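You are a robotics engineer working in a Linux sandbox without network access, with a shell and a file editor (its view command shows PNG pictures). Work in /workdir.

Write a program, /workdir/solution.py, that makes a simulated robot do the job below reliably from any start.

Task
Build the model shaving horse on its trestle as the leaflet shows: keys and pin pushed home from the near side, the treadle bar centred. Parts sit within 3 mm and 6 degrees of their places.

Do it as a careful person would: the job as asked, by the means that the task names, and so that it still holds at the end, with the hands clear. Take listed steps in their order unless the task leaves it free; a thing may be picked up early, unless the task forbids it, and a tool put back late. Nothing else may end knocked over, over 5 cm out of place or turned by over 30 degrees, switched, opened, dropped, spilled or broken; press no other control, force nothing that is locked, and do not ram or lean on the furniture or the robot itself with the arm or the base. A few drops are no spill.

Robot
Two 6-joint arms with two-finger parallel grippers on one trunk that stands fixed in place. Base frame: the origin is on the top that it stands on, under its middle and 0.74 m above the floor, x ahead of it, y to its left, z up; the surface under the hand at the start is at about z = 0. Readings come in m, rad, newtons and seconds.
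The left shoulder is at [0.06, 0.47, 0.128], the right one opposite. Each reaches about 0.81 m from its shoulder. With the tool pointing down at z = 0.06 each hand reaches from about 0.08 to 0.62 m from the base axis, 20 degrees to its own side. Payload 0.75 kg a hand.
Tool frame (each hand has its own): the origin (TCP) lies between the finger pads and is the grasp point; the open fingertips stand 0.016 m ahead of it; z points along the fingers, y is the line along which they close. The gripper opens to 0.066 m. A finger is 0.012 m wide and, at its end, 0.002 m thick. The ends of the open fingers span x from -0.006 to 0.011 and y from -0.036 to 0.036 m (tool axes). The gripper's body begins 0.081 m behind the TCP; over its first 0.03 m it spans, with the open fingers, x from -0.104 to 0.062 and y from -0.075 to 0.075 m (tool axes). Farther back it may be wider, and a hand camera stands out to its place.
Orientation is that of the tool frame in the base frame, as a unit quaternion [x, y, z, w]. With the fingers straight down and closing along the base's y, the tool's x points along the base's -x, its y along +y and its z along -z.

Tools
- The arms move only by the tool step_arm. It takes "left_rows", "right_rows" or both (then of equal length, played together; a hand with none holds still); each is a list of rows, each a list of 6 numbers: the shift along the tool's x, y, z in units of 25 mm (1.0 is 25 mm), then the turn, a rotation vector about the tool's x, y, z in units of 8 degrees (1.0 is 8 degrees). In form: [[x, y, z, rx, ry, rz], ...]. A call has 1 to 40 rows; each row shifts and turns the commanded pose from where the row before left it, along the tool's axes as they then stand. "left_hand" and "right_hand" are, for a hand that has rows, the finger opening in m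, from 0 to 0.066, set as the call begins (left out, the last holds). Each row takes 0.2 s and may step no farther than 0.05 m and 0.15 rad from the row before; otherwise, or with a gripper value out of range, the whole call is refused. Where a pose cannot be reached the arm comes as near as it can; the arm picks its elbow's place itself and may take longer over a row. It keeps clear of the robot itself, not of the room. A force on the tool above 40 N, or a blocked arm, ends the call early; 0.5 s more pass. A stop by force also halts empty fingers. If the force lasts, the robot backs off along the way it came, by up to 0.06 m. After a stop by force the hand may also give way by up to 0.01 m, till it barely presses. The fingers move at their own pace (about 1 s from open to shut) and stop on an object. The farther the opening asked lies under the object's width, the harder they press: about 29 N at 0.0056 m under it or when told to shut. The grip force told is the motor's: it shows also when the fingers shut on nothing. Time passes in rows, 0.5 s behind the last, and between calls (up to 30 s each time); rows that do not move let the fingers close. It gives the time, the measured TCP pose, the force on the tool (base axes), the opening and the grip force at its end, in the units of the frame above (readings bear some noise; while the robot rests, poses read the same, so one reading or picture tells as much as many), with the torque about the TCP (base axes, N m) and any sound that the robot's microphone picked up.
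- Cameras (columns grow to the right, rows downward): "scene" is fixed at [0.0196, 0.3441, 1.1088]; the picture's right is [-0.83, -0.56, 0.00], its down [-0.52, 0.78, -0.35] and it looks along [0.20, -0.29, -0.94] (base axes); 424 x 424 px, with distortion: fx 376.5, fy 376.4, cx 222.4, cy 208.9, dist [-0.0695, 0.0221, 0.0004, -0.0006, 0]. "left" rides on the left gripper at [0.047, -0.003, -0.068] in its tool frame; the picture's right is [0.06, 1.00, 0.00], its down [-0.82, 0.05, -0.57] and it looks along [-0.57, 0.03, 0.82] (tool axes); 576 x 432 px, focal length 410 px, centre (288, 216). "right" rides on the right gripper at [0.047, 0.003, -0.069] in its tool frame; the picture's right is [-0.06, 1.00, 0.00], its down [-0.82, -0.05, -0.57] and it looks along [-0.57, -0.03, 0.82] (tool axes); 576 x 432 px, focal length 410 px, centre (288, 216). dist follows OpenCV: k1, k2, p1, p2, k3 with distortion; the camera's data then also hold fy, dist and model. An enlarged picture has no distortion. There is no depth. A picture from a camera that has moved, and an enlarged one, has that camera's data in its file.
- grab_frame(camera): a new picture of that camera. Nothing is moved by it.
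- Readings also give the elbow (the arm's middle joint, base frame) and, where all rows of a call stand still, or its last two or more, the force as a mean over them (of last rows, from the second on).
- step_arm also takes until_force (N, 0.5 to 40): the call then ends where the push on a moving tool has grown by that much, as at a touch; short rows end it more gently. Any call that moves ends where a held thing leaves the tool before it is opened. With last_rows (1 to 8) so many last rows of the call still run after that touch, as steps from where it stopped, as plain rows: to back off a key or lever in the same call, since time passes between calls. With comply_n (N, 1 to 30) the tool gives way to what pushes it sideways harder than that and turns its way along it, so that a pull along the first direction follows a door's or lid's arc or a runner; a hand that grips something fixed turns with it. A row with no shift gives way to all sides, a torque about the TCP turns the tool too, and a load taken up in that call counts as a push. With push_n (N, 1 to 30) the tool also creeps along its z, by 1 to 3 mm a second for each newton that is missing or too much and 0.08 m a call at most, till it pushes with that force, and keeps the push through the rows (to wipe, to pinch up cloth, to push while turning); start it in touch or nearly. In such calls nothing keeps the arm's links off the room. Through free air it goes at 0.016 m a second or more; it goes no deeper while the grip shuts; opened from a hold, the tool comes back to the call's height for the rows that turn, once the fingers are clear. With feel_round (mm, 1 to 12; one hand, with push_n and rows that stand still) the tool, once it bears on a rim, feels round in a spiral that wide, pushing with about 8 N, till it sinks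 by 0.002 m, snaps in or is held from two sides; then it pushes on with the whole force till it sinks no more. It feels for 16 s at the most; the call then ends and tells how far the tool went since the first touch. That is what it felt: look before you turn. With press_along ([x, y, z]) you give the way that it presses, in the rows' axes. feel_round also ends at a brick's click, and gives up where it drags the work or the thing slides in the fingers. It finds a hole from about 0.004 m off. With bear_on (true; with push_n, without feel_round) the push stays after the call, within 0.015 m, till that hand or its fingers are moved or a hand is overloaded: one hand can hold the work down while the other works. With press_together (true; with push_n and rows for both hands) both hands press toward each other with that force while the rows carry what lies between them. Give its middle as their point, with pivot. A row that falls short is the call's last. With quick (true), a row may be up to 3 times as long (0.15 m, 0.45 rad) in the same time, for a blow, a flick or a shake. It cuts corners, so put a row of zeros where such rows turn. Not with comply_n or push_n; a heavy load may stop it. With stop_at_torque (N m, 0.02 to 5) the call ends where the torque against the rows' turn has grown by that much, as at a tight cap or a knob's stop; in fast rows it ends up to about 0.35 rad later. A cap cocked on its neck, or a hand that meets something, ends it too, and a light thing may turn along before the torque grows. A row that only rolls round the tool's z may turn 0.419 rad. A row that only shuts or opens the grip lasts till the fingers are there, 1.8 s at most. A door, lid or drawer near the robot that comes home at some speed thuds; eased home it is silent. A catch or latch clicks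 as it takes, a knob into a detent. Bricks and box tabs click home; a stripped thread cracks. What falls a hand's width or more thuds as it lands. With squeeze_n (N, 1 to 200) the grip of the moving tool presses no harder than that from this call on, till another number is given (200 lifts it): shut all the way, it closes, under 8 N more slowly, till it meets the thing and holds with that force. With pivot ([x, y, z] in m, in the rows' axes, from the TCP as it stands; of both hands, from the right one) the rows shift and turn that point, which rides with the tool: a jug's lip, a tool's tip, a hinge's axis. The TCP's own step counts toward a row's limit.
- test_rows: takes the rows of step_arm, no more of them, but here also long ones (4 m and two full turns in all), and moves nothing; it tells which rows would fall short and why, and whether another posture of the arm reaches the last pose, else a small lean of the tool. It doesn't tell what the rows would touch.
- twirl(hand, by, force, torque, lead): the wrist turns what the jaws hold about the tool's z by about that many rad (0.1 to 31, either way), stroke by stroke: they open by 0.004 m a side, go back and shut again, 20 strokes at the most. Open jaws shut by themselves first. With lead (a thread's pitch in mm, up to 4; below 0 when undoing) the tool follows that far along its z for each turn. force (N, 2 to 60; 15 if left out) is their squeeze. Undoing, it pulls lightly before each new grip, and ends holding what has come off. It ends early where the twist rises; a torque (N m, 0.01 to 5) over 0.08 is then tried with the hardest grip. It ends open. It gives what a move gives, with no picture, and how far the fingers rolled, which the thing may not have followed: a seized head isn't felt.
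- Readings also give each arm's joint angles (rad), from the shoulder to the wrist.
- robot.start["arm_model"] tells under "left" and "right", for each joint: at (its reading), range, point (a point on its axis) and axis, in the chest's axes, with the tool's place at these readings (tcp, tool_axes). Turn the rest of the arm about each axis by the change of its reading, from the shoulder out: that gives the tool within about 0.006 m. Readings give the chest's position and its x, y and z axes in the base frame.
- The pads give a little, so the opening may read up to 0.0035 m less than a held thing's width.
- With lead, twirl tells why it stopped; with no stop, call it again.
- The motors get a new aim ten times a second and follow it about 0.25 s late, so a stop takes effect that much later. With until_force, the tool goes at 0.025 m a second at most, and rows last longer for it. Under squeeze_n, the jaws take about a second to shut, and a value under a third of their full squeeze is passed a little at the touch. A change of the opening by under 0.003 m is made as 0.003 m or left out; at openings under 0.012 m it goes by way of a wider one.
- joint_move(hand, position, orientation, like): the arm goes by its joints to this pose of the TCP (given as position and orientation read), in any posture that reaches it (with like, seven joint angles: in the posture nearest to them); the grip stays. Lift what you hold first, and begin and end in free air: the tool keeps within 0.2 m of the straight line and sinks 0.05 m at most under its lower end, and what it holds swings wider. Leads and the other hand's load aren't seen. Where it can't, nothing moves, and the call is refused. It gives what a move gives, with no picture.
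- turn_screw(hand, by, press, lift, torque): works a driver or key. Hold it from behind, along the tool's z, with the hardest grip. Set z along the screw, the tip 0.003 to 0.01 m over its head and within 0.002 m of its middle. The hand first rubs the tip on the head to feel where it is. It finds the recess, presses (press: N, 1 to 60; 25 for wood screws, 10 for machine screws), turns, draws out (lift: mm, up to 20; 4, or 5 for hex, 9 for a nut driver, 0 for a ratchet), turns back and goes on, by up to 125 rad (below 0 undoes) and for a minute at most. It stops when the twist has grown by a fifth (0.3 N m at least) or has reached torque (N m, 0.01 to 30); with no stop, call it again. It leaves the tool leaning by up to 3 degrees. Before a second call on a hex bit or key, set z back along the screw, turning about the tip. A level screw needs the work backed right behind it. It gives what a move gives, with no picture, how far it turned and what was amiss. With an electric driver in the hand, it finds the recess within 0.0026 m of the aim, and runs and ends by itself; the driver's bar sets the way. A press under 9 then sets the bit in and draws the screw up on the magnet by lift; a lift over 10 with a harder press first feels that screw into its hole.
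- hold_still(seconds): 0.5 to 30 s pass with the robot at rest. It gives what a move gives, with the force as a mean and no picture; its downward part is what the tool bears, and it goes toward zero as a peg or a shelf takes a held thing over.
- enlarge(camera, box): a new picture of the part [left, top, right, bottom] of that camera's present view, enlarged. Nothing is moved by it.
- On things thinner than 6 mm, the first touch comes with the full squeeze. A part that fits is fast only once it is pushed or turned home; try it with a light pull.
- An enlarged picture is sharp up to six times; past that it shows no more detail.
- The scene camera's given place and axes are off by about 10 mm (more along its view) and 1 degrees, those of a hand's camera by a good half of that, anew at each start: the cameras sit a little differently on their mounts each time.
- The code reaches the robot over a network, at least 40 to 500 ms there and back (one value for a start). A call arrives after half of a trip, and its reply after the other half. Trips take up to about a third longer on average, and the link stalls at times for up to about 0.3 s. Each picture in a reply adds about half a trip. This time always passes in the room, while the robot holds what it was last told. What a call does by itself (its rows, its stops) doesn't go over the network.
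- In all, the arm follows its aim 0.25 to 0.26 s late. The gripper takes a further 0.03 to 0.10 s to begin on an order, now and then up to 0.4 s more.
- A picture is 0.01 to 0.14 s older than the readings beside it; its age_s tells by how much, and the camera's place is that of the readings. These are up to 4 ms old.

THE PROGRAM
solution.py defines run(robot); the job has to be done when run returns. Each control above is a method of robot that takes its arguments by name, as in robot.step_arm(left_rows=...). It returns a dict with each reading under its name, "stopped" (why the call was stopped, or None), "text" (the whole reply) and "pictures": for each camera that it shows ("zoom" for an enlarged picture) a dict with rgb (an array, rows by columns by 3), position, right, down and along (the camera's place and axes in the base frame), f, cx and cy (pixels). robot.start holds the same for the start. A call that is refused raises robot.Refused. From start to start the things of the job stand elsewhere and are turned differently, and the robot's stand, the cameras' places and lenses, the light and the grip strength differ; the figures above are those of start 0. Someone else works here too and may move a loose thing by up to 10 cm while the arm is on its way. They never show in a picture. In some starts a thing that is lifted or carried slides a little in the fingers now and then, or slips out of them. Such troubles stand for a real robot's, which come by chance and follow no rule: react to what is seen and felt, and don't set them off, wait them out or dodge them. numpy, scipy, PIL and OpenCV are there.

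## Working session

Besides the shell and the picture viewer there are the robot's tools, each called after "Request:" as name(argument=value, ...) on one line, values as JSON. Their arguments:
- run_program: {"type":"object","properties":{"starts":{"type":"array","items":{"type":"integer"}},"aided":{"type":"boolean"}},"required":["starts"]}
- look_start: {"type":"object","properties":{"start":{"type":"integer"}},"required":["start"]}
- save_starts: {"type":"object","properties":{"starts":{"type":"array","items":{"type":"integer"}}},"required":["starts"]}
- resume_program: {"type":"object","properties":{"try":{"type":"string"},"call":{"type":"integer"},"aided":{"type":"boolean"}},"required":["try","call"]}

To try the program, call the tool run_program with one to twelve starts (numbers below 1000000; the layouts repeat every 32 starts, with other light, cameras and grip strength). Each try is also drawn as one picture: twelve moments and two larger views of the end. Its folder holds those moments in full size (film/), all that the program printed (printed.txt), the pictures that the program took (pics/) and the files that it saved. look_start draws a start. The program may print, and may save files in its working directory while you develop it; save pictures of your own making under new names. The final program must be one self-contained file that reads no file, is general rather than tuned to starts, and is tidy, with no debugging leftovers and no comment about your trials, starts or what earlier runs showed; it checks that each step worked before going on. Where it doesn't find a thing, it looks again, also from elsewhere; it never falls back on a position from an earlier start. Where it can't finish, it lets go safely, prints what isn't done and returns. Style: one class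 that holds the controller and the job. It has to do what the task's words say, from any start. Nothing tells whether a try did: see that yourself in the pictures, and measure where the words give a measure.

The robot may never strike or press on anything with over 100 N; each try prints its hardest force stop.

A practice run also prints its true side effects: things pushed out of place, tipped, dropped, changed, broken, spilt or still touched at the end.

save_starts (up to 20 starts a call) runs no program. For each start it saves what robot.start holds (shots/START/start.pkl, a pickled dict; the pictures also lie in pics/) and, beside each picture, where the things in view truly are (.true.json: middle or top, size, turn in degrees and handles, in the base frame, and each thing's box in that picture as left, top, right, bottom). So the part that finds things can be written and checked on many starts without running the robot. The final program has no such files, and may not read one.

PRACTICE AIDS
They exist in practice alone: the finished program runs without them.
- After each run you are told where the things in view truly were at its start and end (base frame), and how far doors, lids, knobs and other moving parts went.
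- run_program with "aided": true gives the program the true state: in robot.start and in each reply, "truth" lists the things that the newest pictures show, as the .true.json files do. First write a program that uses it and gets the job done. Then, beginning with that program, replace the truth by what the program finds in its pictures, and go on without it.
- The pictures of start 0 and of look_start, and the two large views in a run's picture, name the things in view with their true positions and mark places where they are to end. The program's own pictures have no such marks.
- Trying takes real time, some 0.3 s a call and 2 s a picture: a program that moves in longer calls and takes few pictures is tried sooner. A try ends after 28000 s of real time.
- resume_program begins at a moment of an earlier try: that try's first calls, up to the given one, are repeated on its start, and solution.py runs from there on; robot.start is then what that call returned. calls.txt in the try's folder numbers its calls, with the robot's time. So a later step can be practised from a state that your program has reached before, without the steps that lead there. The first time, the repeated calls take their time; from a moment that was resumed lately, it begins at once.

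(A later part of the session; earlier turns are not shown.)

```bash
cd /workdir && cat /tmp/q.py; cat dev/pl.py; cat dev/why.py; cat mk.sh
```

```text
import sys; sys.path.insert(0,'/workdir/dev')
from pl import *
np.set_printoptions(precision=2,suppress=True)
def loop(e,th,fin):
  for it in range(4):
    t0=time.time(); p=e.plan(th,fin); print('plan',round(p.cost,1),p.arm.name,p.stroke and p.stroke.end, p.grip.tools[0][:3,3]*1000,(th.frame@p.grip.tools[0])[:3,2],p.grip.widths*1000,f'{time.time()-t0:.0f}s')
    if p.stroke: break
    over=th.kind is PAD and th.frame[2,2]<0
    held=(p.arm,grip_set(p.grip.tools,p.grip.widths,[0.0])); spots=e.free_spots(th,TIPPING_HEIGHT,PAD_SLANTS) if over else e.free_spots(th)
    for choices in ([[leg] for leg in e.finishing_legs(th,fin)],[[(a,grips_on(th.kind.name))] for a in e.arms],[[]]):
        rs=[e.best_spot(th,spots,[held,*m]) for m in choices]; c,spot,_=min(rs,key=lambda r:r[0])
        if np.isfinite(c): break
    print('  ',[float(round(r[0],1)) for r in rs],spot[:3,3],round(yaw_of(spot)/DEG),spot[2,:3],(spot@p.grip.tools[0])[:3,2]); th.frame=flat_pose(*spot[:2,3],yaw_of(spot)) if over else spot
e=known(31); walk(e,9); st=LEAFLET_STEPS[9]
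th=[t for t in e.things if t.kind is KEY and t.state=='loose'][0]
th.frame=flat_pose(0.452,-0.467,61*DEG)@KEY.rests[0]
fin=e.first_strokes(th,st)
for s in fin:
    if s.arm.name=='left': s.costs=s.costs+np.inf
loop(e,th,fin)
e=known(5); walk(e,9); th=[t for t in e.things if t.kind is KEY and t.state=='loose'][0]
print('standing key'); th.frame=flat_pose(0.42,-0.1,1)@KEY.odd_rests[0]; loop(e,th,e.first_strokes(th,st))
e=known(5); walk(e,6); th=[t for t in e.things if t.kind is PIN][0]
print('standing pin'); th.frame=flat_pose(0.42,-0.1,1)@PIN.odd_rests[0]; loop(e,th,e.first_strokes(th,LEAFLET_STEPS[6]))
e=known(5); walk(e,11); th=[t for t in e.things if t.kind is PAD][0]; fin=e.first_strokes(th,LEAFLET_STEPS[11])
for x,y,a in ((0.42,-0.13,0.5),(0.22,-0.17,2),(0.4,-0.3,1)):
    print('pad'); th.frame=flat_pose(x,y,a)@PAD.alike[1]; loop(e,th,fin)
"""Offline planner check on the true layouts: pl.py n..."""
from st import *
import json,time
NAMES={'trestle':TRESTLE,'leaflet':LEAFLET,'bridge':BRIDGE,'block':BLOCK,'rest':PIN_REST,'lever':LEVER,'board':SEAT,'head':HEAD,'pad':PAD,'riser':RISER,'bar':BAR,'pin':PIN,'key':KEY}
def truth_solids(T):
    out=[]
    for t in T:
        k=NAMES.get(t['name'].split()[-1])
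        if k is None or (k is LEAFLET and t['centre'][1]<-0.5): continue
        R=spin(Z,t['yaw']*DEG)
        if k is KEY: R=R@KEY_SLOPE[:3,:3]
        if k is RISER and t['tilt']>20: R=R@spin(Y,np.pi/2)
        out.append((k,pose(np.array(t['centre'])-R@k.model.middle,R),t))
    return out
def known(n):
    start=pickle.load(open(f'/workdir/shots/{n}/start.pkl','rb')); th={}
    for c in ('scene','left','right'):
        for t in json.load(open(f'/workdir/shots/{n}/pics/000_{c}.true.json'))['things']: th[t['name']+str(t['centre'])]=t
    e=HorseBuilder(Record(start=start)); e.unexplored=[]; S=truth_solids(th.values()); e.walls=np.array([0.72,0.62])
    for t in e.things:
        c=[s for s in S if s[0] is t.kind]
        if c: t.frame=c[0][1]; S=[s for s in S if s is not c[0]]
    T={t.kind.name:t for t in e.things}
    if T['lever'].frame is None: T['lever'].frame=T['slotted block'].frame@at(60,0,8)
    if T['leaflet'].frame is not None: e.walls[0]=T['leaflet'].frame[0,3]+0.11
    e.walls[0]=max(e.walls[0],max(t.frame[0,3] for t in e.standing())+0.06)
    return e
def walk(e,upto=99,say=lambda *a:None):
    for k,st in enumerate(LEAFLET_STEPS[:upto],1):
        ths=sorted([t for t in e.things if t.kind is st.kind and t.state=='loose'],key=lambda t:t.frame is None); th=ths[0]
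        th=say(k,st,ths) or th
        th.frame=e.parts[st.on].frame@st.seat; th.state='built'; e.parts[k]=th; th.stroke=Record(step=st,home=0,side=1)
if __name__=='__main__':
  for n in map(int,sys.argv[1:]):
    e=known(n); o=[]; t0=time.time()
    def say(k,st,ths):
        ths=[t for t in ths if t.frame is not None]
        if not ths: return
        fin=e.first_strokes(ths[0],st); ps=[e.plan(t,fin) for t in ths]; i=np.argmin([p.cost for p in ps]); p,th=ps[i],ths[i]
        s=f"{k}{st.kind.name[:3]}:{p.arm.name[0]}{p.cost:.0f}"+('R' if p.stroke is None else '')
        g=min(x.costs.min() for x in fin)
        if g>7: s=f'**GOAL{g:.0f}'+s
        if p.stroke is not None and p.stroke.end>0 and st.kind is KEY: s="**pause"+s
        elif p.stroke is not None and p.stroke.end>0:
            th.stroke,th.depth=p.stroke,p.stroke.end; s+=f'[{p.stroke.side}'
            while th.depth>0:
                th.frame=e.on_way(th.stroke,th.depth); q=e.plan_onward(th,st); s+=f' {q.arm.name[0]}{q.stroke.end*1000:.0f}/{q.cost:.0f}'; th.depth=q.stroke.end
                if not np.isfinite(q.cost): s='**'+s; break
            s+=']'
        if not np.isfinite(p.cost): s='**'+s
        if p.cost>11 or '**' in s: o.append(s)
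        return th
    walk(e,say=say)
    print(n,' '.join(o),f'{time.time()-t0:.0f}s',flush=True)
"""why.py run n step: what limits the strokes of a step."""
from st import *
def explain(e,arm,thing,grips,frames,lead,top=6,fitting=True):
    tools=frames[:,None]@grips.tools; W=np.broadcast_to(grips.widths,tools.shape[:2]).ravel(); gi=np.broadcast_to(np.arange(len(grips.tools)),tools.shape[:2]).ravel()
    tools=tools.reshape(-1,4,4); boxes=e.obstacles([thing],fitting)
    st=np.stack([tools,tools@thing.kind.retreat,shifted(tools,lead),shifted(tools,lead/2)])
    q=joints_for(arm.chain,st); jr=joint_room(q).min(0); wr=np.nan_to_num(wrist_radius(q)).min(0)
    sm=np.abs(q-q[0]).max((0,-1))<0.9
    ok=np.flatnonzero((jr>-0.15)&(tools[:,2,2]<0.3)); out=[]
    for i in ok:
        rs=[]
        for stage,shut in ((0,False),(1,False),(0,True),(2,True),(3,True)):
            balls=np.r_[HAND_BALLS,finger_balls(W[i] if shut else opening_for(W[i]))]
            r=free_room(arm.chain,q[stage][i],balls,boxes); rs.append((r[:BODY_BALLS].min(),r[BODY_BALLS:].min(),r[:BODY_BALLS].argmin()))
        rs=np.array(rs); m=min(rs[:,0].min()-.0015,rs[:,1].min(),(jr[i]-.012)/10,(wr[i]-.11))
        out.append((m,i,rs))
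    out.sort(key=lambda x:-x[0])
    print(arm.name,len(ok),'reachable')
    for m,i,rs in out[:top]:
        print(f' m{m*1000:.1f} at{grips.tools[gi[i]][:3,3]*1000} z{tools[i,:3,2]} w{W[i]*1000:.0f} jr{jr[i]:.3f} q{q[0,i]} sm{int(sm[i])} body{rs[:,0]*1000} ({int(rs[rs[:,0].argmin(),2])}) fing{rs[:,1]*1000}')
if __name__=='__main__':
    np.set_printoptions(precision=1)
    e=state(sys.argv[1],int(sys.argv[2])); step=LEAFLET_STEPS[int(sys.argv[3])-1]
    th=[t for t in e.things if t.kind is step.kind and t.state!='built'][0]
    print('walls',e.walls*100,'trestle',e.trestle.frame[:2,3]*100,'leaflet',e.things[1].frame[:2,3]*100,yaw_of(e.things[1].frame)/DEG)
    for end in (0,step.ends[-1]):
      for arm in e.arms:
        out=e.way_out(step,1); print('end',end,end=' ')
        explain(e,arm,th,grips_on(th.kind.name),shifted(e.homes(step),out*end),out*(step.gate+STANDOFF-end)+HEADROOM,3)
#!/bin/bash
# mk.sh            -> final solution.py;  mk.sh "opts" -> dev build with hooks
cd /workdir; cat src/*.py > solution.py
if [ $# -gt 0 ]; then printf '\nimport sys; sys.path.insert(0,"/workdir/dev"); import hook; hook.install(globals(),dict(%s))\n' "$1" >> solution.py; fi
timeout 100 python3 -c "exec(open('solution.py').read())"
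```

```bash
cd /workdir && cp dev/solution_045.py solution.py && cat src/j_work.py
```

```text
    # ------------------------------------------------------------ handling parts

    def holds(self, arm):
        """Whether a hand still has its part; if not, the part may stick in its hole, or else is lost."""
        thing = arm.load
        if thing and arm.gap < 0.4 * arm.width:
            arm.load, thing.frame = None, self.tool(arm) @ arm.grip
            thing.state = 'started' if thing.depth < np.inf else 'lost'
            self.set_fingers(arm, opening_for(arm.width))
            if thing.state == 'started':
                self.withdraw(arm)
                self.check(thing, None)
        return bool(arm.load)

    def sight(self, arm, thing):
        """Measure a part against the hand that comes for it; tells whether it is where it was."""
        view, before = self.look(arm), thing.frame
        if thing.state == 'started' and self.measure(thing, [view]):
            return True
        result = self.locate(thing, view, thing.frame)
        if result.there:
            thing.frame = result.frames[0]
            self.adopt(result.view)
        return result.there and gap_between(before, thing.frame)[0] < 12 * MM

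    def reach_for(self, arm, thing, anchor, tool, opening):
        """Bring open fingers round a part, to a pose in the frame of an anchor; tells whether they are there."""
        self.park(self.other(arm))
        arm.retreat = thing.kind.retreat
        if opening < arm.gap - 5 * MM:
            self.set_fingers(arm, opening)
        before = joints_for(arm.chain, anchor.frame @ tool @ arm.retreat)
        if not (self.travel(arm, before, opening) and self.sight(arm, thing)):
            return False
        way = (anchor.frame @ tool)[:3, 2]
        if (self.settle(arm, anchor.frame @ tool @ at(z=-25), way, 1.8 * MM)
                and self.glide(arm, anchor.frame @ tool @ at(z=-5))
                and (self.sight(arm, thing) or thing.state == 'started')
                and self.settle(arm, anchor.frame @ tool, way, tries=2)):
            return True
        self.withdraw(arm)
        return False

    def pick(self, arm, thing, grip):
        """Take a part with a grip, and lift it if it is loose; tells whether it is then in the hand."""
        tool, arm.width, arm.planned = grip.tools[0], grip.widths[0], grip.tools[0]
        if not self.reach_for(arm, thing, thing, tool, opening_for(arm.width)):
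            return False
        if not (self.squeeze(arm) and -5 * MM < arm.gap - arm.width < 1.8 * MM):
            arm.troubles.append(arm.joints)
            self.set_fingers(arm, opening_for(arm.width))
            self.withdraw(arm)
            return False
        arm.grip = inverse(self.tool(arm)) @ thing.frame
        arm.grip = shifted(arm.grip, -place(arm.grip, tool[:3, 3])[1] * Y)
        arm.load, arm.grip_share, loose, thing.state = thing, 0.7, thing.state == 'loose', 'held'
        for _ in range(2):
            if loose:
                self.glide(arm, shifted(self.tool(arm), LIFT))
            if not self.holds(arm):
                return False
            arm.grip = self.fit_grip(arm, self.look(arm))[0]
            if not loose or (self.tool(arm) @ arm.grip - thing.frame)[2, 3] > 0.65 * LIFT[2]:
                break
        return True

    def drag(self, thing):
        """Draw a flat part out of a tight spot with shut fingers pressed on its top; tells whether that was tried."""
        flat = len(thing.kind.same) < 3 and place(thing.frame, thing.kind.model.corners)[:, 2].max() < 35 * MM
        plan = flat and self.plan_drag(thing)
        if not (plan and np.isfinite(plan.cost)):
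            return False
        if self.reach_for(plan.arm, thing, thing, plan.tool @ at(z=-3), 0.0):
            for tool in shifted(thing.frame @ plan.tool, np.outer([0, 1], plan.shift)):
                softness = np.clip(60 * length((tool - plan.arm.drawn.base)[:2, 3]) ** 2, 3, 10) * MM
                if not self.glide(plan.arm, shifted(tool, -softness * Z), 3 * MM):
                    break
            self.withdraw(plan.arm)
            thing.failures //= 2
        thing.state = 'lost'
        return True

    def withdraw(self, arm):
        self.relax(arm)
        self.glide(arm, self.tool(arm) @ arm.retreat)

    def release(self, arm, state):
        """Let go of a part that is borne by something, and draw the hand back."""
        self.relax(arm)
        arm.load.frame, arm.load.state = self.tool(arm) @ arm.grip, state
        arm.load = None
        self.set_fingers(arm, opening_for(arm.width))
        self.withdraw(arm)

    def put_down(self, arm, legs=()):
        """Lay a held part on the table, if possible where one of the legs can take it, and at worst as it hangs."""
        thing, grips = arm.load, grips_on(arm.load.kind.name)
        held = (arm, grip_set([inverse(arm.grip)], [arm.width], [0.0]))
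        hanging = pose(rotation=hand_axes(0)) @ arm.grip
        hanging = shifted(hanging, -Z * min(place(hanging, thing.kind.model.corners)[:, 2].min(), -FINGER_TIP))
        tries = [(each * MM, None) for each in (0, 0, 4, 8, 15)] + [(2 * MM, [hanging])] * 3
        if thing.kind is PAD and arm.grip[2, 2] > 0:
            tries = [(each * TIPPING_HEIGHT, PAD_SLANTS) for each in (1, 2, 3)] + tries
        self.park(self.other(arm))
        for height, rests in tries:
            spots = self.free_spots(thing, height, rests)
            for choices in ([[leg] for leg in legs], [[(each, grips)] for each in self.arms], [[]]):
                results = [self.best_spot(thing, spots, [held, *more]) for more in choices]
                cost, spot, _ = min([(np.inf, None, None), *results], key=lambda result: result[0])
                if np.isfinite(cost):
                    break
            if spot is not None and self.travel(arm, joints_for(arm.chain, shifted(spot, LIFT) @ inverse(arm.grip))):
                if self.holds(arm):
                    arm.grip = self.fit_grip(arm, self.look(arm))[0]
                    self.settle(arm, shifted(spot, 10 * MM * Z) @ inverse(arm.grip), -Z, 2.5 * MM)
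                    self.glide(arm, shifted(spot, -4 * MM * Z) @ inverse(arm.grip), 3 * MM)
                if self.holds(arm):
                    self.release(arm, 'lost' if rests else 'loose')
                    thing.frame = pose(np.r_[thing.frame[:2, 3], spot[2, 3] - height], spot[:3, :3])
            if not self.holds(arm):
                return

    # ------------------------------------------------------------ fitting parts

    def on_way(self, stroke, depth, rise=1.0):
        """The pose that a stroke's part should have at a depth."""
        step = stroke.step
        rise = rise * step.rise * np.interp(depth - step.gate, [-step.gate, 0, HOVER, 3 * HOVER], [0, 1, 1, 2]) * Z
        return shifted(self.homes(step)[stroke.home], self.way_out(step, stroke.side) * depth + rise)

    def depth_of(self, stroke, frame):
        tip = stroke.step.kind.tip
        return (place(frame, tip) - place(self.on_way(stroke, 0), tip)) @ self.way_out(stroke.step, stroke.side)

    def progress(self, thing):
        """A part's depth, how far its tip is off its way, in the trestle's axes, and by which angle it is askew."""
        depth, tip = self.depth_of(thing.stroke, thing.frame), thing.kind.tip
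        wanted = self.on_way(thing.stroke, depth)
        off = (place(thing.frame, tip) - place(wanted, tip)) @ self.trestle.frame[:3, :3]
        return depth, off, gap_between(thing.frame, wanted)[1]

    def well_held(self, arm, anew=False):
        """Whether a part that may have slid in the fingers can still make its stroke, if anew to any home pose."""
        thing, stroke, tool = arm.load, arm.load.stroke, inverse(arm.grip)
        if thing.depth < stroke.step.gate or np.all(np.less(gap_between(tool, arm.planned), (3 * MM, 4 * DEG))):
            return True
        grips = grip_set([tool], [arm.width], [0.0])
        costs = self.stroke(arm, thing, stroke.step, stroke.side, None, stroke.end, grips=grips).table[:, 0]
        stroke.home = costs.argmin() if anew else stroke.home
        return costs[stroke.home] < np.inf and pinched(thing.kind, grips.tools, grips.widths / 2, 4.5 * MM)[0]

    def line_up(self, arm):
        """Bring the free arm to its post, and the held part before its hole; gives that post, or None."""
        thing, stroke, step = arm.load, arm.load.stroke, arm.load.stroke.step
        focus = place(self.homes(step)[0], thing.kind.tip) + self.way_out(step, stroke.side) * step.watched
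        if thing.depth == np.inf:
            first = [shifted(self.on_way(stroke, step.gate + STANDOFF), HEADROOM),
                     self.on_way(stroke, step.gate + HOVER)]
            if not (self.park(arm) or self.holds(arm)):
                return None
        else:
            first = [self.on_way(stroke, thing.depth)] * 2
        post = self.look_on(arm, thing, focus, np.array([*first, self.on_way(stroke, stroke.end)]))
        ready = post and (thing.depth < np.inf or self.travel(arm, joints_for(arm.chain, first[0] @ inverse(arm.grip))))
        return post if ready else None

    def insert(self, arm, post):
        """Work the held part to its stroke's end, measuring it after each move; tells whether it got there."""
        thing, stroke, step = arm.load, arm.load.stroke, arm.load.stroke.step
        way = -self.way_out(step, stroke.side)
        probe, stride, beyond = np.multiply((5, 9, 1.5) if step.level else (7, 15, 4), MM)
        seated = stroke.end == 0 and thing.kind is not BAR and thing.kind is not KEY
        within = 3 * MM if stroke.end or thing.kind is KEY else min(0.7 * step.home, 2 * MM)
        tolerance, stalls, start, goal, stand = 1.0, 0, np.inf, np.inf, self.trestle.frame

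        def tool_for(depth):
            return self.on_way(stroke, depth) @ inverse(arm.grip)

        for _ in range(50):
            twice = goal == np.inf and start > step.gate - 3 * MM
            if stalls > 7 or not (self.holds(arm) and self.measure_load(arm, post, twice)):
                return False
            depth, off, askew = self.progress(thing)
            if (goal < 0 and depth < within) if seated else abs(depth - stroke.end) < within:
                return True
            if gap_between(stand, self.trestle.frame)[0] > 12 * MM or not self.well_held(arm):
                return False
            goal = max(goal, stroke.end)
            stalled = goal < np.inf and depth > goal + 0.6 * np.clip(start - goal, 0, 8 * MM)
            thing.depth, stalls, start, goal = depth, stalls + stalled, depth, np.inf
            deepest = -beyond * (1 + stalls / 3) if seated else stroke.end + 1 * MM * (thing.kind is KEY)
            outside = depth > step.gate - (3 if stalled else 2) * MM
            astray = length([*off / step.catch, askew / (3 * DEG)]) > tolerance
            if stalled and stalls % 2:
                goal = max(depth - probe, deepest)
                going = self.wiggle(arm, tool_for(goal), way, (2 + stalls / 3) * MM)
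            elif outside and (stalled or depth > step.gate + 2 * HOVER or astray):
                tolerance += 0.15
                going = depth < step.gate + 3 * HOVER or self.glide(arm, tool_for(depth))
                if going and abs(depth - step.gate - HOVER) > HOVER:
                    going = self.approach(arm, tool_for(step.gate + 3 * HOVER), way, not stalled)
                going = going and self.settle(arm, tool_for(step.gate + HOVER), way, 0.9 * MM)
            elif outside:
                tolerance, goal = 0.8, step.gate - probe
                going = self.glide(arm, shifted(self.tool(arm), way * (depth - goal)), 3 * MM)
            elif stalled or depth < stroke.end:
                going = self.glide(arm, tool_for(max(depth + 4 * MM * stalled, stroke.end + 1 * MM)), 3 * MM)
            else:
                goal = max(depth - stride * np.clip(2 - length(off) / HOVER, 0.35, 1), deepest)
                going = self.glide(arm, tool_for(goal), 3 * MM)
            stalls += 2 * (not going)
        return False

    def carry_out(self, arm):
        """Insert the held part, let it go and measure it; if it will not go in, lay it down again."""
        thing, stroke, step = arm.load, arm.load.stroke, arm.load.stroke.step
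        for _ in range(2):
            if not self.well_held(arm, True):
                break
            post = self.line_up(arm)
            arrived = post is not None and self.insert(arm, post)
            if not self.holds(arm):
                return
            thing.frame, thing.failures = self.tool(arm) @ arm.grip, thing.failures + (not arrived)
            thing.depth, off, _ = self.progress(thing)
            if arrived or (length(off) < 20 * MM and thing.depth < step.borne):
                self.release(arm, 'started')
                self.check(thing, self.both_views(arm, place(thing.frame, thing.kind.tip)), thing.kind is not KEY)
                return
            arm.troubles.append(arm.joints)
            if (post or length(off) < 20 * MM) and thing.depth < step.gate + 2 * HOVER:
                back = self.way_out(step, stroke.side) * (step.gate + 3 * HOVER - thing.depth)
                self.glide(arm, shifted(self.tool(arm), back))
            thing.depth = np.inf
        self.put_down(arm)

    def pinch(self, key):
        """Press a key home with one finger on its head and one behind its tenon; tells whether there is room to."""
        tenon = self.parts[key.stroke.step.on]
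        middle, aside = pose((0, -10 * MM, key.stroke.step.seat[2, 3] + 5.6 * MM)), max(key.depth - 10 * MM, 0)
        tools = [middle @ turned(Y, lean) @ pose(rotation=hand_axes(heading)) @ pose(-FINGER_TIP * Z)
                 for lean in np.arange(-24, 25, 4) for heading in (0, np.pi)]
        grips = grip_set(tools, [WIDE_OPEN] * len(tools), np.zeros(len(tools)))
        costs = np.array([self.grip_costs(arm, key, grips, tenon.frame[None], np.zeros(3))[0] for arm in self.arms])
        hand, best = np.unravel_index(self.cheapest(costs.ravel(), key), costs.shape)
        if not np.isfinite(costs.min()):
            return False
        arm = self.arms[hand]
        if self.reach_for(arm, key, tenon, pose(-aside * Y) @ tools[best], WIDE_OPEN):
            if aside:
                self.glide(arm, tenon.frame @ tools[best], 3 * MM)
            self.set_fingers(arm, PINCH_GAP - min(key.pinches, 3) * MM)
            key.depth, key.pinches = np.clip(arm.gap - PINCH_GAP - 1 * MM, 0, key.depth), key.pinches + 1
            self.set_fingers(arm, arm.gap + 20 * MM)
            self.withdraw(arm)
            self.check(key, [self.look(arm)])
        key.failures += key.state != 'built'
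        key.pinches *= key.state != 'built'
        return True

    def check(self, part, views, finished=True):
        """See how a part that was let go sits, and count it as built if it is in its place."""
        if not ((views and self.measure(part, views)) or self.examine(part)):
            part.state = 'lost'
            return
        step, (depth, off, askew) = part.stroke.step, self.progress(part)
        aligned = length(off) < 1.8 * MM + 2 * step.play[0] and askew < 5 * DEG + step.play[4]
        if finished and aligned and abs(depth) < step.home:
            part.state = 'built'

    # ------------------------------------------------------------ the job

    def advance(self, number):
        """Make one attempt at a step: take a part, and put it in or lay it down better."""
        step, thing = LEAFLET_STEPS[number - 1], self.parts[number]
        if thing and thing.state == 'started':
            if thing.kind is KEY and thing.depth < 21 * MM and self.pinch(thing):
                return
            plan = self.plan_onward(thing, step)
        else:
            parts = [thing for thing in self.things if thing.kind is step.kind and thing.state in ('loose', 'lost')]
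            for thing in parts:
                if thing.state == 'lost':
                    self.search(thing)
            known = ([thing for thing in parts if thing.frame is not None]
                     or [thing for thing in parts[:1] if self.search(thing)])
            if not known:
                return
            strokes = self.first_strokes(known[0], step)
            if not any(np.isfinite(each.costs).any() for each in strokes):
                known[0].failures += 1
                return
            thing = known[0]
            if len(known) > 1:
                thing = min(known, key=lambda each: self.plan(each, strokes).cost + 3 * each.failures)
            self.parts[number], thing.depth = thing, np.inf
            if not self.inspect(thing):
                thing.state = 'lost'
                return
            plan = self.plan(thing, strokes)
            if plan.cost > 30 - 4.5 * thing.failures and self.drag(thing):
                return
        if not (np.isfinite(plan.cost) and self.pick(plan.arm, thing, plan.grip)):
            thing.failures += 1
            if thing.state == 'started':
                self.check(thing, None)
            elif thing.state == 'loose':
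                thing.state = 'lost'
        elif plan.stroke:
            thing.stroke = plan.stroke
            self.carry_out(plan.arm)
        else:
            self.put_down(plan.arm, self.finishing_legs(thing, strokes))
            thing.relays += 1
            thing.failures += thing.relays > 2

    def in_place(self, number):
        return self.parts[number] is not None and self.parts[number].state == 'built'

    def build(self, number):
        """Do one step of the leaflet; tells whether its part is in place."""
        for _ in range(12):
            if self.in_place(number) or any(arm.load for arm in self.arms):
                break
            troubles = sum(thing.failures for thing in self.things)
            self.advance(number)
            if sum(thing.failures for thing in self.things) > troubles:
                self.find_trestle()
        return self.in_place(number)

    def review(self):
        """Measure again all that later work may have shaken loose; tells whether it is still in place."""
        for part in self.built[1:]:
            if any(part.kind is kind for kind in (KEY, PIN, BAR, PAD)):
                part.state = 'started'
                self.check(part, None)
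        return len(self.built) == len(self.parts)

    def run(self):
        """Build the model, clear the hands and report."""
        numbers = range(1, len(self.parts))
        try:
            for _ in range(4 if self.explore() else 0):
                if not all(self.build(number) for number in numbers) or self.review():
                    break
        except (self.robot.Refused, ValueError) as error:
            print(f'The work was cut short: {error}')
        for arm in self.arms:
            if arm.load:
                self.put_down(arm)
            self.park(arm)
        missing = [LEAFLET_STEPS[number - 1].kind.name for number in numbers if not self.in_place(number)]
        print('Not in place: ' + ', '.join(missing) + '.' if missing else 'The shaving horse is built.')


def run(robot):
    HorseBuilder(robot).run()
```

```bash
cd /workdir && sed -n 1,158p src/b_models.py | sed -n 25,158p; sed -n 150,200p src/f_class.py
```

```text
    shaft = rectangle(span, 14.4, x)
    return loft([(low, shaft), (high - 2, shaft), (high, rectangle(span + 4, 14.4, x))])


def set_down(model, turns):
    """The poses of a model, turned in some ways, with its middle over the origin and its lowest point at z = 0."""
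    return [shifted(each, -np.r_[place(each, model.middle)[:2], place(each, model.corners)[:, 2].min()])
            for each in turns]


def kind(name, *pieces, lies=(), lands=(), same=(), alike=(), mark=None, tip=(0, 0, 0), grips=(), retreat=40, holds=(),
         floor=0.0, **options):
    """A kind of thing.

    lies, lands: turns that lay it down in the ways it can rest, and in the ways it might also end up after a fall
    same, alike: turns that leave it unchanged, and turns that nearly do
    mark: a point, and an axis to view it along, that tells the alike ones apart
    tip: the point that meets its hole or peg
    grips: point, closing axis, width and cost of each place to take it
    retreat: from how far back a hand comes for it
    holds, floor: the names of the things that may rest on it, and at what height
    """
    model = solid(*pieces, **options)
    return Record(name=name, model=model, stuff=pieces[0].stuff, rests=set_down(model, lies or [np.eye(4)]),
                  odd_rests=set_down(model, lands), same=np.array([np.eye(4), *same]),
                  alike=np.array([np.eye(4), *alike]), mark=mark, tip=np.multiply(tip, MM), grips=grips, holds=holds,
                  floor=floor * MM, retreat=at(z=-retreat), balls=covering_balls(model) if grips else None)


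UPRIGHT, HALF_TURN = np.eye(4), turned(Z, 180)
ROLLS = turned(Y, np.arange(15, 360, 15))
ON_A_SIDE = [turned(Y, 90), turned(X, 90)]
KEY_SLOPE = turned(X, -5)

TRESTLE = kind(
    'trestle', prism(rectangle(409, 129.5), 1, 16.7, 'walnut'),
    *[loft([(16.7, circle(11.6, a * 184.7, b * 44.7)), (85.5, circle(14.2, a * 161.3, b * 17.2))], 'maple')
      for a in (-1, 1) for b in (-1, 1)],
    prism(rectangle(376, 48.2, -2.6), 85.5, 106.8, 'maple'),
    *[prism(rectangle(span, 14.5, x), 85.5, 106.8) for x, span in ((-155, 18.6), (-95, 18.6), (-27.8, 42))],
    *[prism(circle(7.7, x), 106.8, 128.2, 'walnut', (0, 1.4)) for x in (116, 144)], alike=[HALF_TURN], spacing=1.0 * MM)
LEAFLET = kind('leaflet', loft([(0, rectangle(420, 193)), (265, rectangle(420, 3, 0, 56))], 'paper'),
               spacing=2.0 * MM, steps=20)
BLOCK = kind('slotted block', prism(rectangle(180, 70), 0, 24, 'walnut', (0, 1.5)),
             *[prism(rectangle(span, 15.5, x), 8, 24) for x, span in ((-60, 19.5), (0, 19.5), (60, 27.5))],
             alike=[HALF_TURN], holds=['lever'], floor=8, spacing=1.0 * MM)
PIN_REST = kind('pin rest', *[prism(rectangle(200, 8, 0, y), 0, 12, 'maple') for y in (-16, 16)],
                *[prism(rectangle(8, 24, x), 0, 8, 'maple') for x in (-94, 94)],
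                holds=['pin', 'treadle bar', 'key'], floor=11, spacing=1.0 * MM)
RISER = kind(
    'riser', prism(rectangle(17.9, 14.1), 0, 16, 'cherry'), prism(rectangle(29.9, 41.9), 16, 45.6, 'cherry'),
    *tenon(45.6, 90, 71.4, 'cherry'), lies=[UPRIGHT, *ON_A_SIDE], alike=[HALF_TURN], mark=((0, 0, 71.4), Y),
    grips=[((0, 0, 78), Y, 14, 0), ((0, 0, 78), X, 18, 0), ((0, 0, 35), X, 30, 0.1), ((0, 0, 35), Y, 42, 0.1)])
BRIDGE = kind(
    'bridge', prism(cut_corners(rectangle(220, 43.6), 1.4), 0.5, 19.7, 'maple'),
    *[prism(rectangle(18.5, 14.4, x), 0.5, 19.7) for x in (-85, -25)], slot(31, 35, 0.5, 19.7),
    bore(circle(8.4, 35, 10), -21.8, -7.2, 1.4), bore(circle(8.4, 35, 10), 7.2, 21.8),
    lies=[UPRIGHT, turned(X, 90)], alike=[HALF_TURN], tip=(-55, 0, 0),
    grips=[((-45, 0, 10), Y, 44, 0), ((-20, 0, 10), Y, 44, 0.8), ((0, 0, 10), Y, 44, 1.5)])
LEVER = kind(
    'lever', loft([(0, rectangle(15.5, 14)), (4, rectangle(25.3, 14)), (149, rectangle(25.3, 14))], 'maple'),
    *tenon(149, 195, 176.3, 'maple'), bore(circle(8.4, 0, 128), -7, 7, 1.4), bore(circle(9.3, 0, 25.2), -7, 7, 1.4),
    lies=[UPRIGHT, *ON_A_SIDE], alike=[HALF_TURN], mark=((0, 0, 176.3), Y),
    grips=[((0, 0, 172), Y, 14, 0), ((0, 0, 172), X, 18, 0.2)])
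HEAD = kind(
    'head', prism(np.array([(33, 14), (17, 24), (-33, 24), (-33, -24), (17, -24), (33, -14)]), 0, 22, 'walnut', (2, 2)),
    prism(rectangle(18.6, 14.4, -13.2), 0, 22), alike=[HALF_TURN], tip=(-13, 0, 0), grips=[((-4, 0, 11), Y, 48, 0)])
SEAT = kind('seat', prism(superellipse(58, 92), 0, 14, 'cherry', (2, 2)),
            *[prism(circle(8.4, x), 0, 14) for x in (-14, 14)], same=[HALF_TURN], grips=[((0, 0, 7), X, 58, 0)])
PAD = kind('pad', prism(superellipse(54, 84), 0, 15, 'leather', (3.5, 3.5)),
           *[prism(circle(8.4, x), 0, 9, None, (1.4, 0)) for x in (-14, 14)],
           same=[HALF_TURN], alike=[at(z=15) @ turned(Y, 180)], grips=[((0, 0, 7.5), X, 54, 0)])
KEY = kind('key', loft([(-28, rectangle(7.9, 14.6)), (28, rectangle(7.9, 4.8))], 'walnut', 'y'),
           lies=[KEY_SLOPE, turned(Y, 90)], lands=[turned(X, 90)], same=[turned(Y, 180)], alike=[HALF_TURN],
           mark=((0, 0, 0), X), tip=(0, 28, 0),
           grips=[((0, -22, 0), X, 8, 0), ((0, -14, 0), X, 8, 0.5), ((0, -26, 0), X, 8, 2), ((0, -20, 0), Z, 13, 0.8),
                  ((0, 0, 0), Y, 56, 5)])
PIN = kind('pin', prism(circle(14), -36.5, -19.5, 'brass', (1.6, 0), 'y'),
           loft([(-19.5, circle(7.9)), (30.2, circle(7.9)), (36.5, circle(3.4))], 'brass', 'y'),
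           lands=[turned(X, 90)], same=ROLLS, alike=[HALF_TURN], tip=(0, 36, 0),
           grips=[((0, -30, 0), X, 14, 0), ((0, -8, 0), X, 8, 0.5)])
BAR = kind('treadle bar', prism(circle(8.9), -60, 60, 'walnut', (1.5, 1.5), 'y'),
           same=[*ROLLS, HALF_TURN, *(HALF_TURN @ ROLLS)], grips=[((0, y, 0), X, 9, 0) for y in (-54, -20, 20, 54)],
           retreat=26)
KIT = (TRESTLE, LEAFLET, BRIDGE, BLOCK, PIN_REST, LEVER, SEAT, HEAD, PAD, RISER, RISER, BAR, PIN, KEY, KEY, KEY)
SLENDER = [each.name for each in (BLOCK, PIN_REST, BAR, PIN, KEY)]
# Let go on its end at one of these slants, a pad that was upside down falls right side up.
PAD_SLANTS = set_down(PAD.model, turned(X, [-72, -66, -60, 60, 66, 72]))


def look_alikes(kind, frame):
    """A resting thing's pose and, if there is one, another in which it would look nearly the same."""
    frames = frame @ kind.alike
    if kind is KEY:
        frames[1] = frames[1] @ turned(X, -10 * round(frame[2, 2]))
    return frames


def step(kind, on, seat, way, gate, borne, watched, home, catch, rise=0.0, pauses=(),
         play=(0.4, 0.3, 0.3, 0.4, 0.4, 0.4), pivot=None):
    """A step of the leaflet: a part goes to its seat on an earlier step's part (0 is the trestle), along a way.

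    Depths are distances from the seat. The part meets its hole at the gate, stays up by itself from the depth borne
    on, is looked at where its tip is at the depth watched, is in its place from the depth home on, and may be taken
    anew at the pauses. It enters higher by the rise, is caught by the bevels if its tip is no farther off than the
    catch, along x and across that, and sits with a play, in mm and degrees, about its middle or a pivot.
    """
    return Record(kind=kind, on=on, seat=seat, way=way, level=way[2] == 0, gate=gate * MM, borne=borne * MM,
                  watched=watched * MM, home=home * MM, catch=np.repeat(catch, [1, 2]) * MM, rise=rise * MM,
                  ends=np.multiply([0, *pauses], MM), play=np.multiply(play, np.repeat([MM, DEG], 3)),
                  pivot=pose(kind.model.middle) if pivot is None else pivot)


def key_step(on, height, rise):
    return step(KEY, on, at(0, 1, height) @ KEY_SLOPE, Y, 36, 16, 36, 1.8, (1, 2.2), rise, (9, 15),
                play=(0.4, 1.5, 0.5, 1, 2, 1.5))


# Till the first key holds its tail down, the bridge hangs forward and tilts the risers with it.
LEAFLET_STEPS = (
    *[step(RISER, 0, at(x, 0, 90.8), -Z, 16, 8, 25, 2.8, (1.2, 1.2), play=(0.7, 0.3, 0.4, 0.4, 1.2, 0.5))
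      for x in (-155, -95)],
    step(BRIDGE, 0, at(-70, 0, 136.4), -Z, 44.2, 34, 25, 7, (2, 1.2), play=(1.2, 0.4, 0.7, 0.6, 1.8, 0.4)),
    key_step(1, 70.3, 5),
    key_step(2, 70.3, 3.5),
    step(LEVER, 0, at(-34.6, 0, 18.2), -Z, 138, 120, 114, 2.8, (2.8, 1.1), play=(1.2, 0.3, 0.7, 0.3, 2.5, 0.6),
         pivot=at(z=128)),
    step(PIN, 3, at(35, -3.6, 10), Y, 54.7, 30, 55, 2, (1.8, 1.8), pauses=(12, 26), play=(0.3, 1, 0.3, 0.5, 0, 0.5)),
    step(BAR, 6, at(0, 0, 25.2), Y, 67, 46, 7, 1.8, (1.4, 1.4), pauses=(10, 20, 31, 41),
         play=(0.3, 1.5, 0.4, 2, 0, 2)),
    step(HEAD, 6, at(13.2, 0, 149), -Z, 46, 36, 30, 2.8, (2, 1.1), play=(0.4, 0.3, 0.4, 0.7, 1, 1)),
    key_step(6, 175.3, 3.5),
    step(SEAT, 0, at(130, 0, 106.8), -Z, 21.5, 14, 15, 2.2, (1.4, 1.4)),
    step(PAD, 0, at(130, 0, 120.8), -Z, 7.5, 4, 8, 2.2, (1.4, 1.4)))
        return np.abs(postures - arm.joints).max() < 0.5 and self.follow(arm, postures)

    def relax(self, arm):
        """Stop pressing on whatever holds an arm up."""
        arm.aim = arm.joints
        self.follow(arm, [], rest=0)

    def set_fingers(self, arm, opening):
        self.follow(arm, [], opening, 6)

    def squeeze(self, arm):
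        """Shut the fingers, gently till they touch and then firmly; tells whether nothing stopped them."""
        self.relax(arm)
        free = self.follow(arm, [], 0.0, 8, squeeze_n=7)
        return self.follow(arm, [], 0.0 if free else None, 2, squeeze_n=200) and free

    def renew_command(self, arm):
        """Command an arm to where it is, so that its command, which drifts with each row, is known again."""
        arm.aim, command = arm.joints, self.command_for(arm, arm.joints, True)
        try:
            reply = self.robot.joint_move(hand=arm.name, position=command[:3, 3].tolist(), like=arm.reading,
                                          orientation=Rotation.from_matrix(command[:3, :3]).as_quat().tolist())
        except self.robot.Refused:
            return
        arm.command = command
        self.take_readings(reply, bool(reply['stopped']))

    def standing(self, without=()):
        """The things whose places are known and that are not in a hand."""
        return [thing for thing in self.things
                if thing.frame is not None and thing.state != 'held' and not any(thing is t for t in without)]

    def fixtures(self):
        """Boxes for what stands fast on the table: the walls, the camera's mast, a carton and the arms' bases."""
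        front, left = self.walls
        boxes = [box((front, -2, 0), (2, 2, 2)), box((-2, left, 0), (2, 2, 2)),
                 box((-0.02, -0.02, 0), (0.02, 0.02, 1)), box((-0.05, -0.05, 0), (0.05, 0.05, 0.07)),
                 box((0.35, -2, 0), (2, -0.62, 0.3)), box((-1, -2, 0), (2, -0.6, 0.06))]
        for base in (arm.drawn.base for arm in self.arms):
            boxes += [box((-0.11, -0.11, -1), (0.11, 0.11, -0.046), base, 0.012, True),
                      box(-0.1 * Z, -0.013 * Z, base, 0.065), box((-0.2, -0.06, -0.128), (0, 0.06, -0.045), base)]
        return boxes

    def obstacles(self, without=(), snug=False):
        """Boxes for the table, the fixtures and the things that stand about; snug has the built ones on their seats."""
        boxes = [box((-2, -2, -1), (2, 2, -1.5 * MM)), *self.fixtures(), *self.unexplored]
        for thing in self.standing(without):
            seated = snug and thing.state == 'built' and thing is not self.trestle
            frame = self.homes(thing.stroke.step)[thing.stroke.home] if seated else thing.frame
            boxes += [box(*ends, frame) for ends in thing.kind.model.bounds]
        return boxes
```

```bash
cd /workdir && ls runs | tail -15; cat dev/st.py; cat lg; ls runs/046* | head -30; grep -n "def grips_on" -A32 src/*.py | cut -c1-160
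```

```text
044_start246
044_start247
044_start260
044_start267
044_start272
045_start257228
045_start273605
045_start335877
045_start381413
045_start553928
045_start586266
045_start868808
045_start880676
046_start410655
046_start930338
"""Offline helpers: load the current code and a saved state."""
import sys,glob,pickle,os
os.environ['OMP_NUM_THREADS']='1'
import numpy as np
G={}
exec(''.join(open(f).read() for f in sorted(glob.glob(os.environ.get('SRC','/workdir/src')+'/*.py'))),G)
globals().update({k:v for k,v in G.items() if not k.startswith('__')})
cv2.setNumThreads(1)
np.set_printoptions(precision=2,suppress=True,linewidth=180)
kinds={k.name:k for k in KIT}
class Un(pickle.Unpickler):
    def persistent_load(s,n): return kinds[n]
def load(p): return Un(open(p,'rb')).load()
def make(d,run):
    e=HorseBuilder.__new__(HorseBuilder); vars(e).update(d); e.robot=Record(start=startof(run))
    for a in e.arms: a.troubles=getattr(a,'troubles',[])
    for t in e.things: t.not_at=getattr(t,'not_at',[])
    for t,st in zip(e.parts[1:],LEAFLET_STEPS):
        if t is not None and getattr(t,'stroke',None): t.stroke.step=st
    return e
_s={}
def startof(run):
    if run not in _s: _s[run]=pickle.load(open(f'/workdir/runs/{run}/start.pkl','rb'))
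    return _s[run]
def state(run,n): return make(load(f'/workdir/runs/{run}/state{n}.pkl'),run)
def toned(v):
    v.creep=np.eye(4)
    if v.tone is None: v.tone=cv2.GaussianBlur(np.sqrt(v.rgb.astype(np.float32)+8),(0,0),0.7)
    return v
def upgrade(e,args):
    """Old corpus records -> present fields."""
    for a in e.arms: a.doubt=getattr(a,'doubt',1.0 if np.allclose(a.fix,np.eye(4)) else TRACKED)
    def up(v):
        for a in v.arms: a.doubt=getattr(a,'doubt',1.0 if np.allclose(a.fix,np.eye(4)) else TRACKED)
        return e.placed(toned(v))
    return up
#!/bin/bash
# lg run from to [pattern]
awk -v a=$2 -v b=$3 '{n=substr($1,2)+0; if(n>=a&&n<=b)print}' /workdir/runs/$1*/log.txt | grep -E "${4:-.}" | sed -E 's/^\[([0-9]+) [0-9]+s\] */\1 /; s/ True//; s/ +/ /g; s/\[ /[/g; s/ \]/]/g; s/- //; s/progress //; s/measure/A/; s/hits //' | cut -c1-${W:-130}
runs/046_start410655:
calls.txt
film
film.png
pics
printed.txt
solution.py

runs/046_start930338:
calls.txt
film
film.png
pics
printed.txt
solution.py
src/d_arm.py:210:def grips_on(name, askew=False):
src/d_arm.py-211-    """The grips that lie flat on a part's faces, or else some that are askew and will only do to carry it."""
src/d_arm.py-212-    kind = next(each for each in KIT if each.name == name)
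src/d_arm.py-213-    boxes, random, grips = [box(*ends) for ends in kind.model.bounds], np.random.default_rng(2), []
src/d_arm.py-214-    for (point, axis, width, cost), side in itertools.product(kind.grips, (1, -1)):
src/d_arm.py-215-        angles, backs = np.reshape(np.meshgrid(np.arange(0, 360, 7.5) * DEG, np.array([0, 7, 10.5, 13]) * MM), (2, -1))
src/d_arm.py-216-        angles, backs = (np.tile(values, 60 if askew else 1) for values in (angles, backs))
src/d_arm.py-217-        spreads = [[[15 * DEG]], [[0.2 * kind.model.radius]]]
src/d_arm.py-218-        skews, slides = askew * random.normal(0, spreads, (2, len(angles), 3)) * (1 - axis)
src/d_arm.py-219-        along = spin(axis, angles) @ np.roll(axis, 1)
src/d_arm.py-220-        across = np.broadcast_to(side * axis, along.shape)
src/d_arm.py-221-        axes = Rotation.from_rotvec(skews).as_matrix() @ np.stack([np.cross(across, along), across, along], -1)
src/d_arm.py-222-        tools = pose(np.multiply(point, MM) + slides - axes[..., 2] * backs[:, None], axes)
src/d_arm.py-223-        slant = length(skews, axis=1)
src/d_arm.py-224-        widths = np.round((width + 10 * np.sin(slant)) / np.cos(slant)) * MM
src/d_arm.py-225-        keep = pinched(kind, tools, width * MM / np.cos(slant), 3 * MM)
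src/d_arm.py-226-        keep &= (widths < WIDE_OPEN - 4 * MM) & (slant < 35 * DEG)
src/d_arm.py-227-        for each in np.unique(widths[keep]):
src/d_arm.py-228-            balls, chosen = np.r_[HAND_BALLS + [0, 0, 0, 8 * MM], finger_balls(each + 2 * MM)], keep & (widths == each)
src/d_arm.py-229-            keep[chosen] = np.all(box_distances(boxes, place(tools[chosen], balls[:, :3])) > balls[:, 3], 1)
src/d_arm.py-230-        costs = cost + 0.7 * (backs / 0.013) ** 3 + 4 * slant + 20 * length(slides, axis=1)
src/d_arm.py-231-        grips.append((tools[keep], widths[keep], costs[keep]))
src/d_arm.py-232-    return grip_set(*map(np.concatenate, zip(*grips)))
src/d_arm.py-233-
src/d_arm.py-234-
src/d_arm.py-235-def opening_for(width):
src/d_arm.py-236-    return min(width + 12 * MM, WIDE_OPEN)
```

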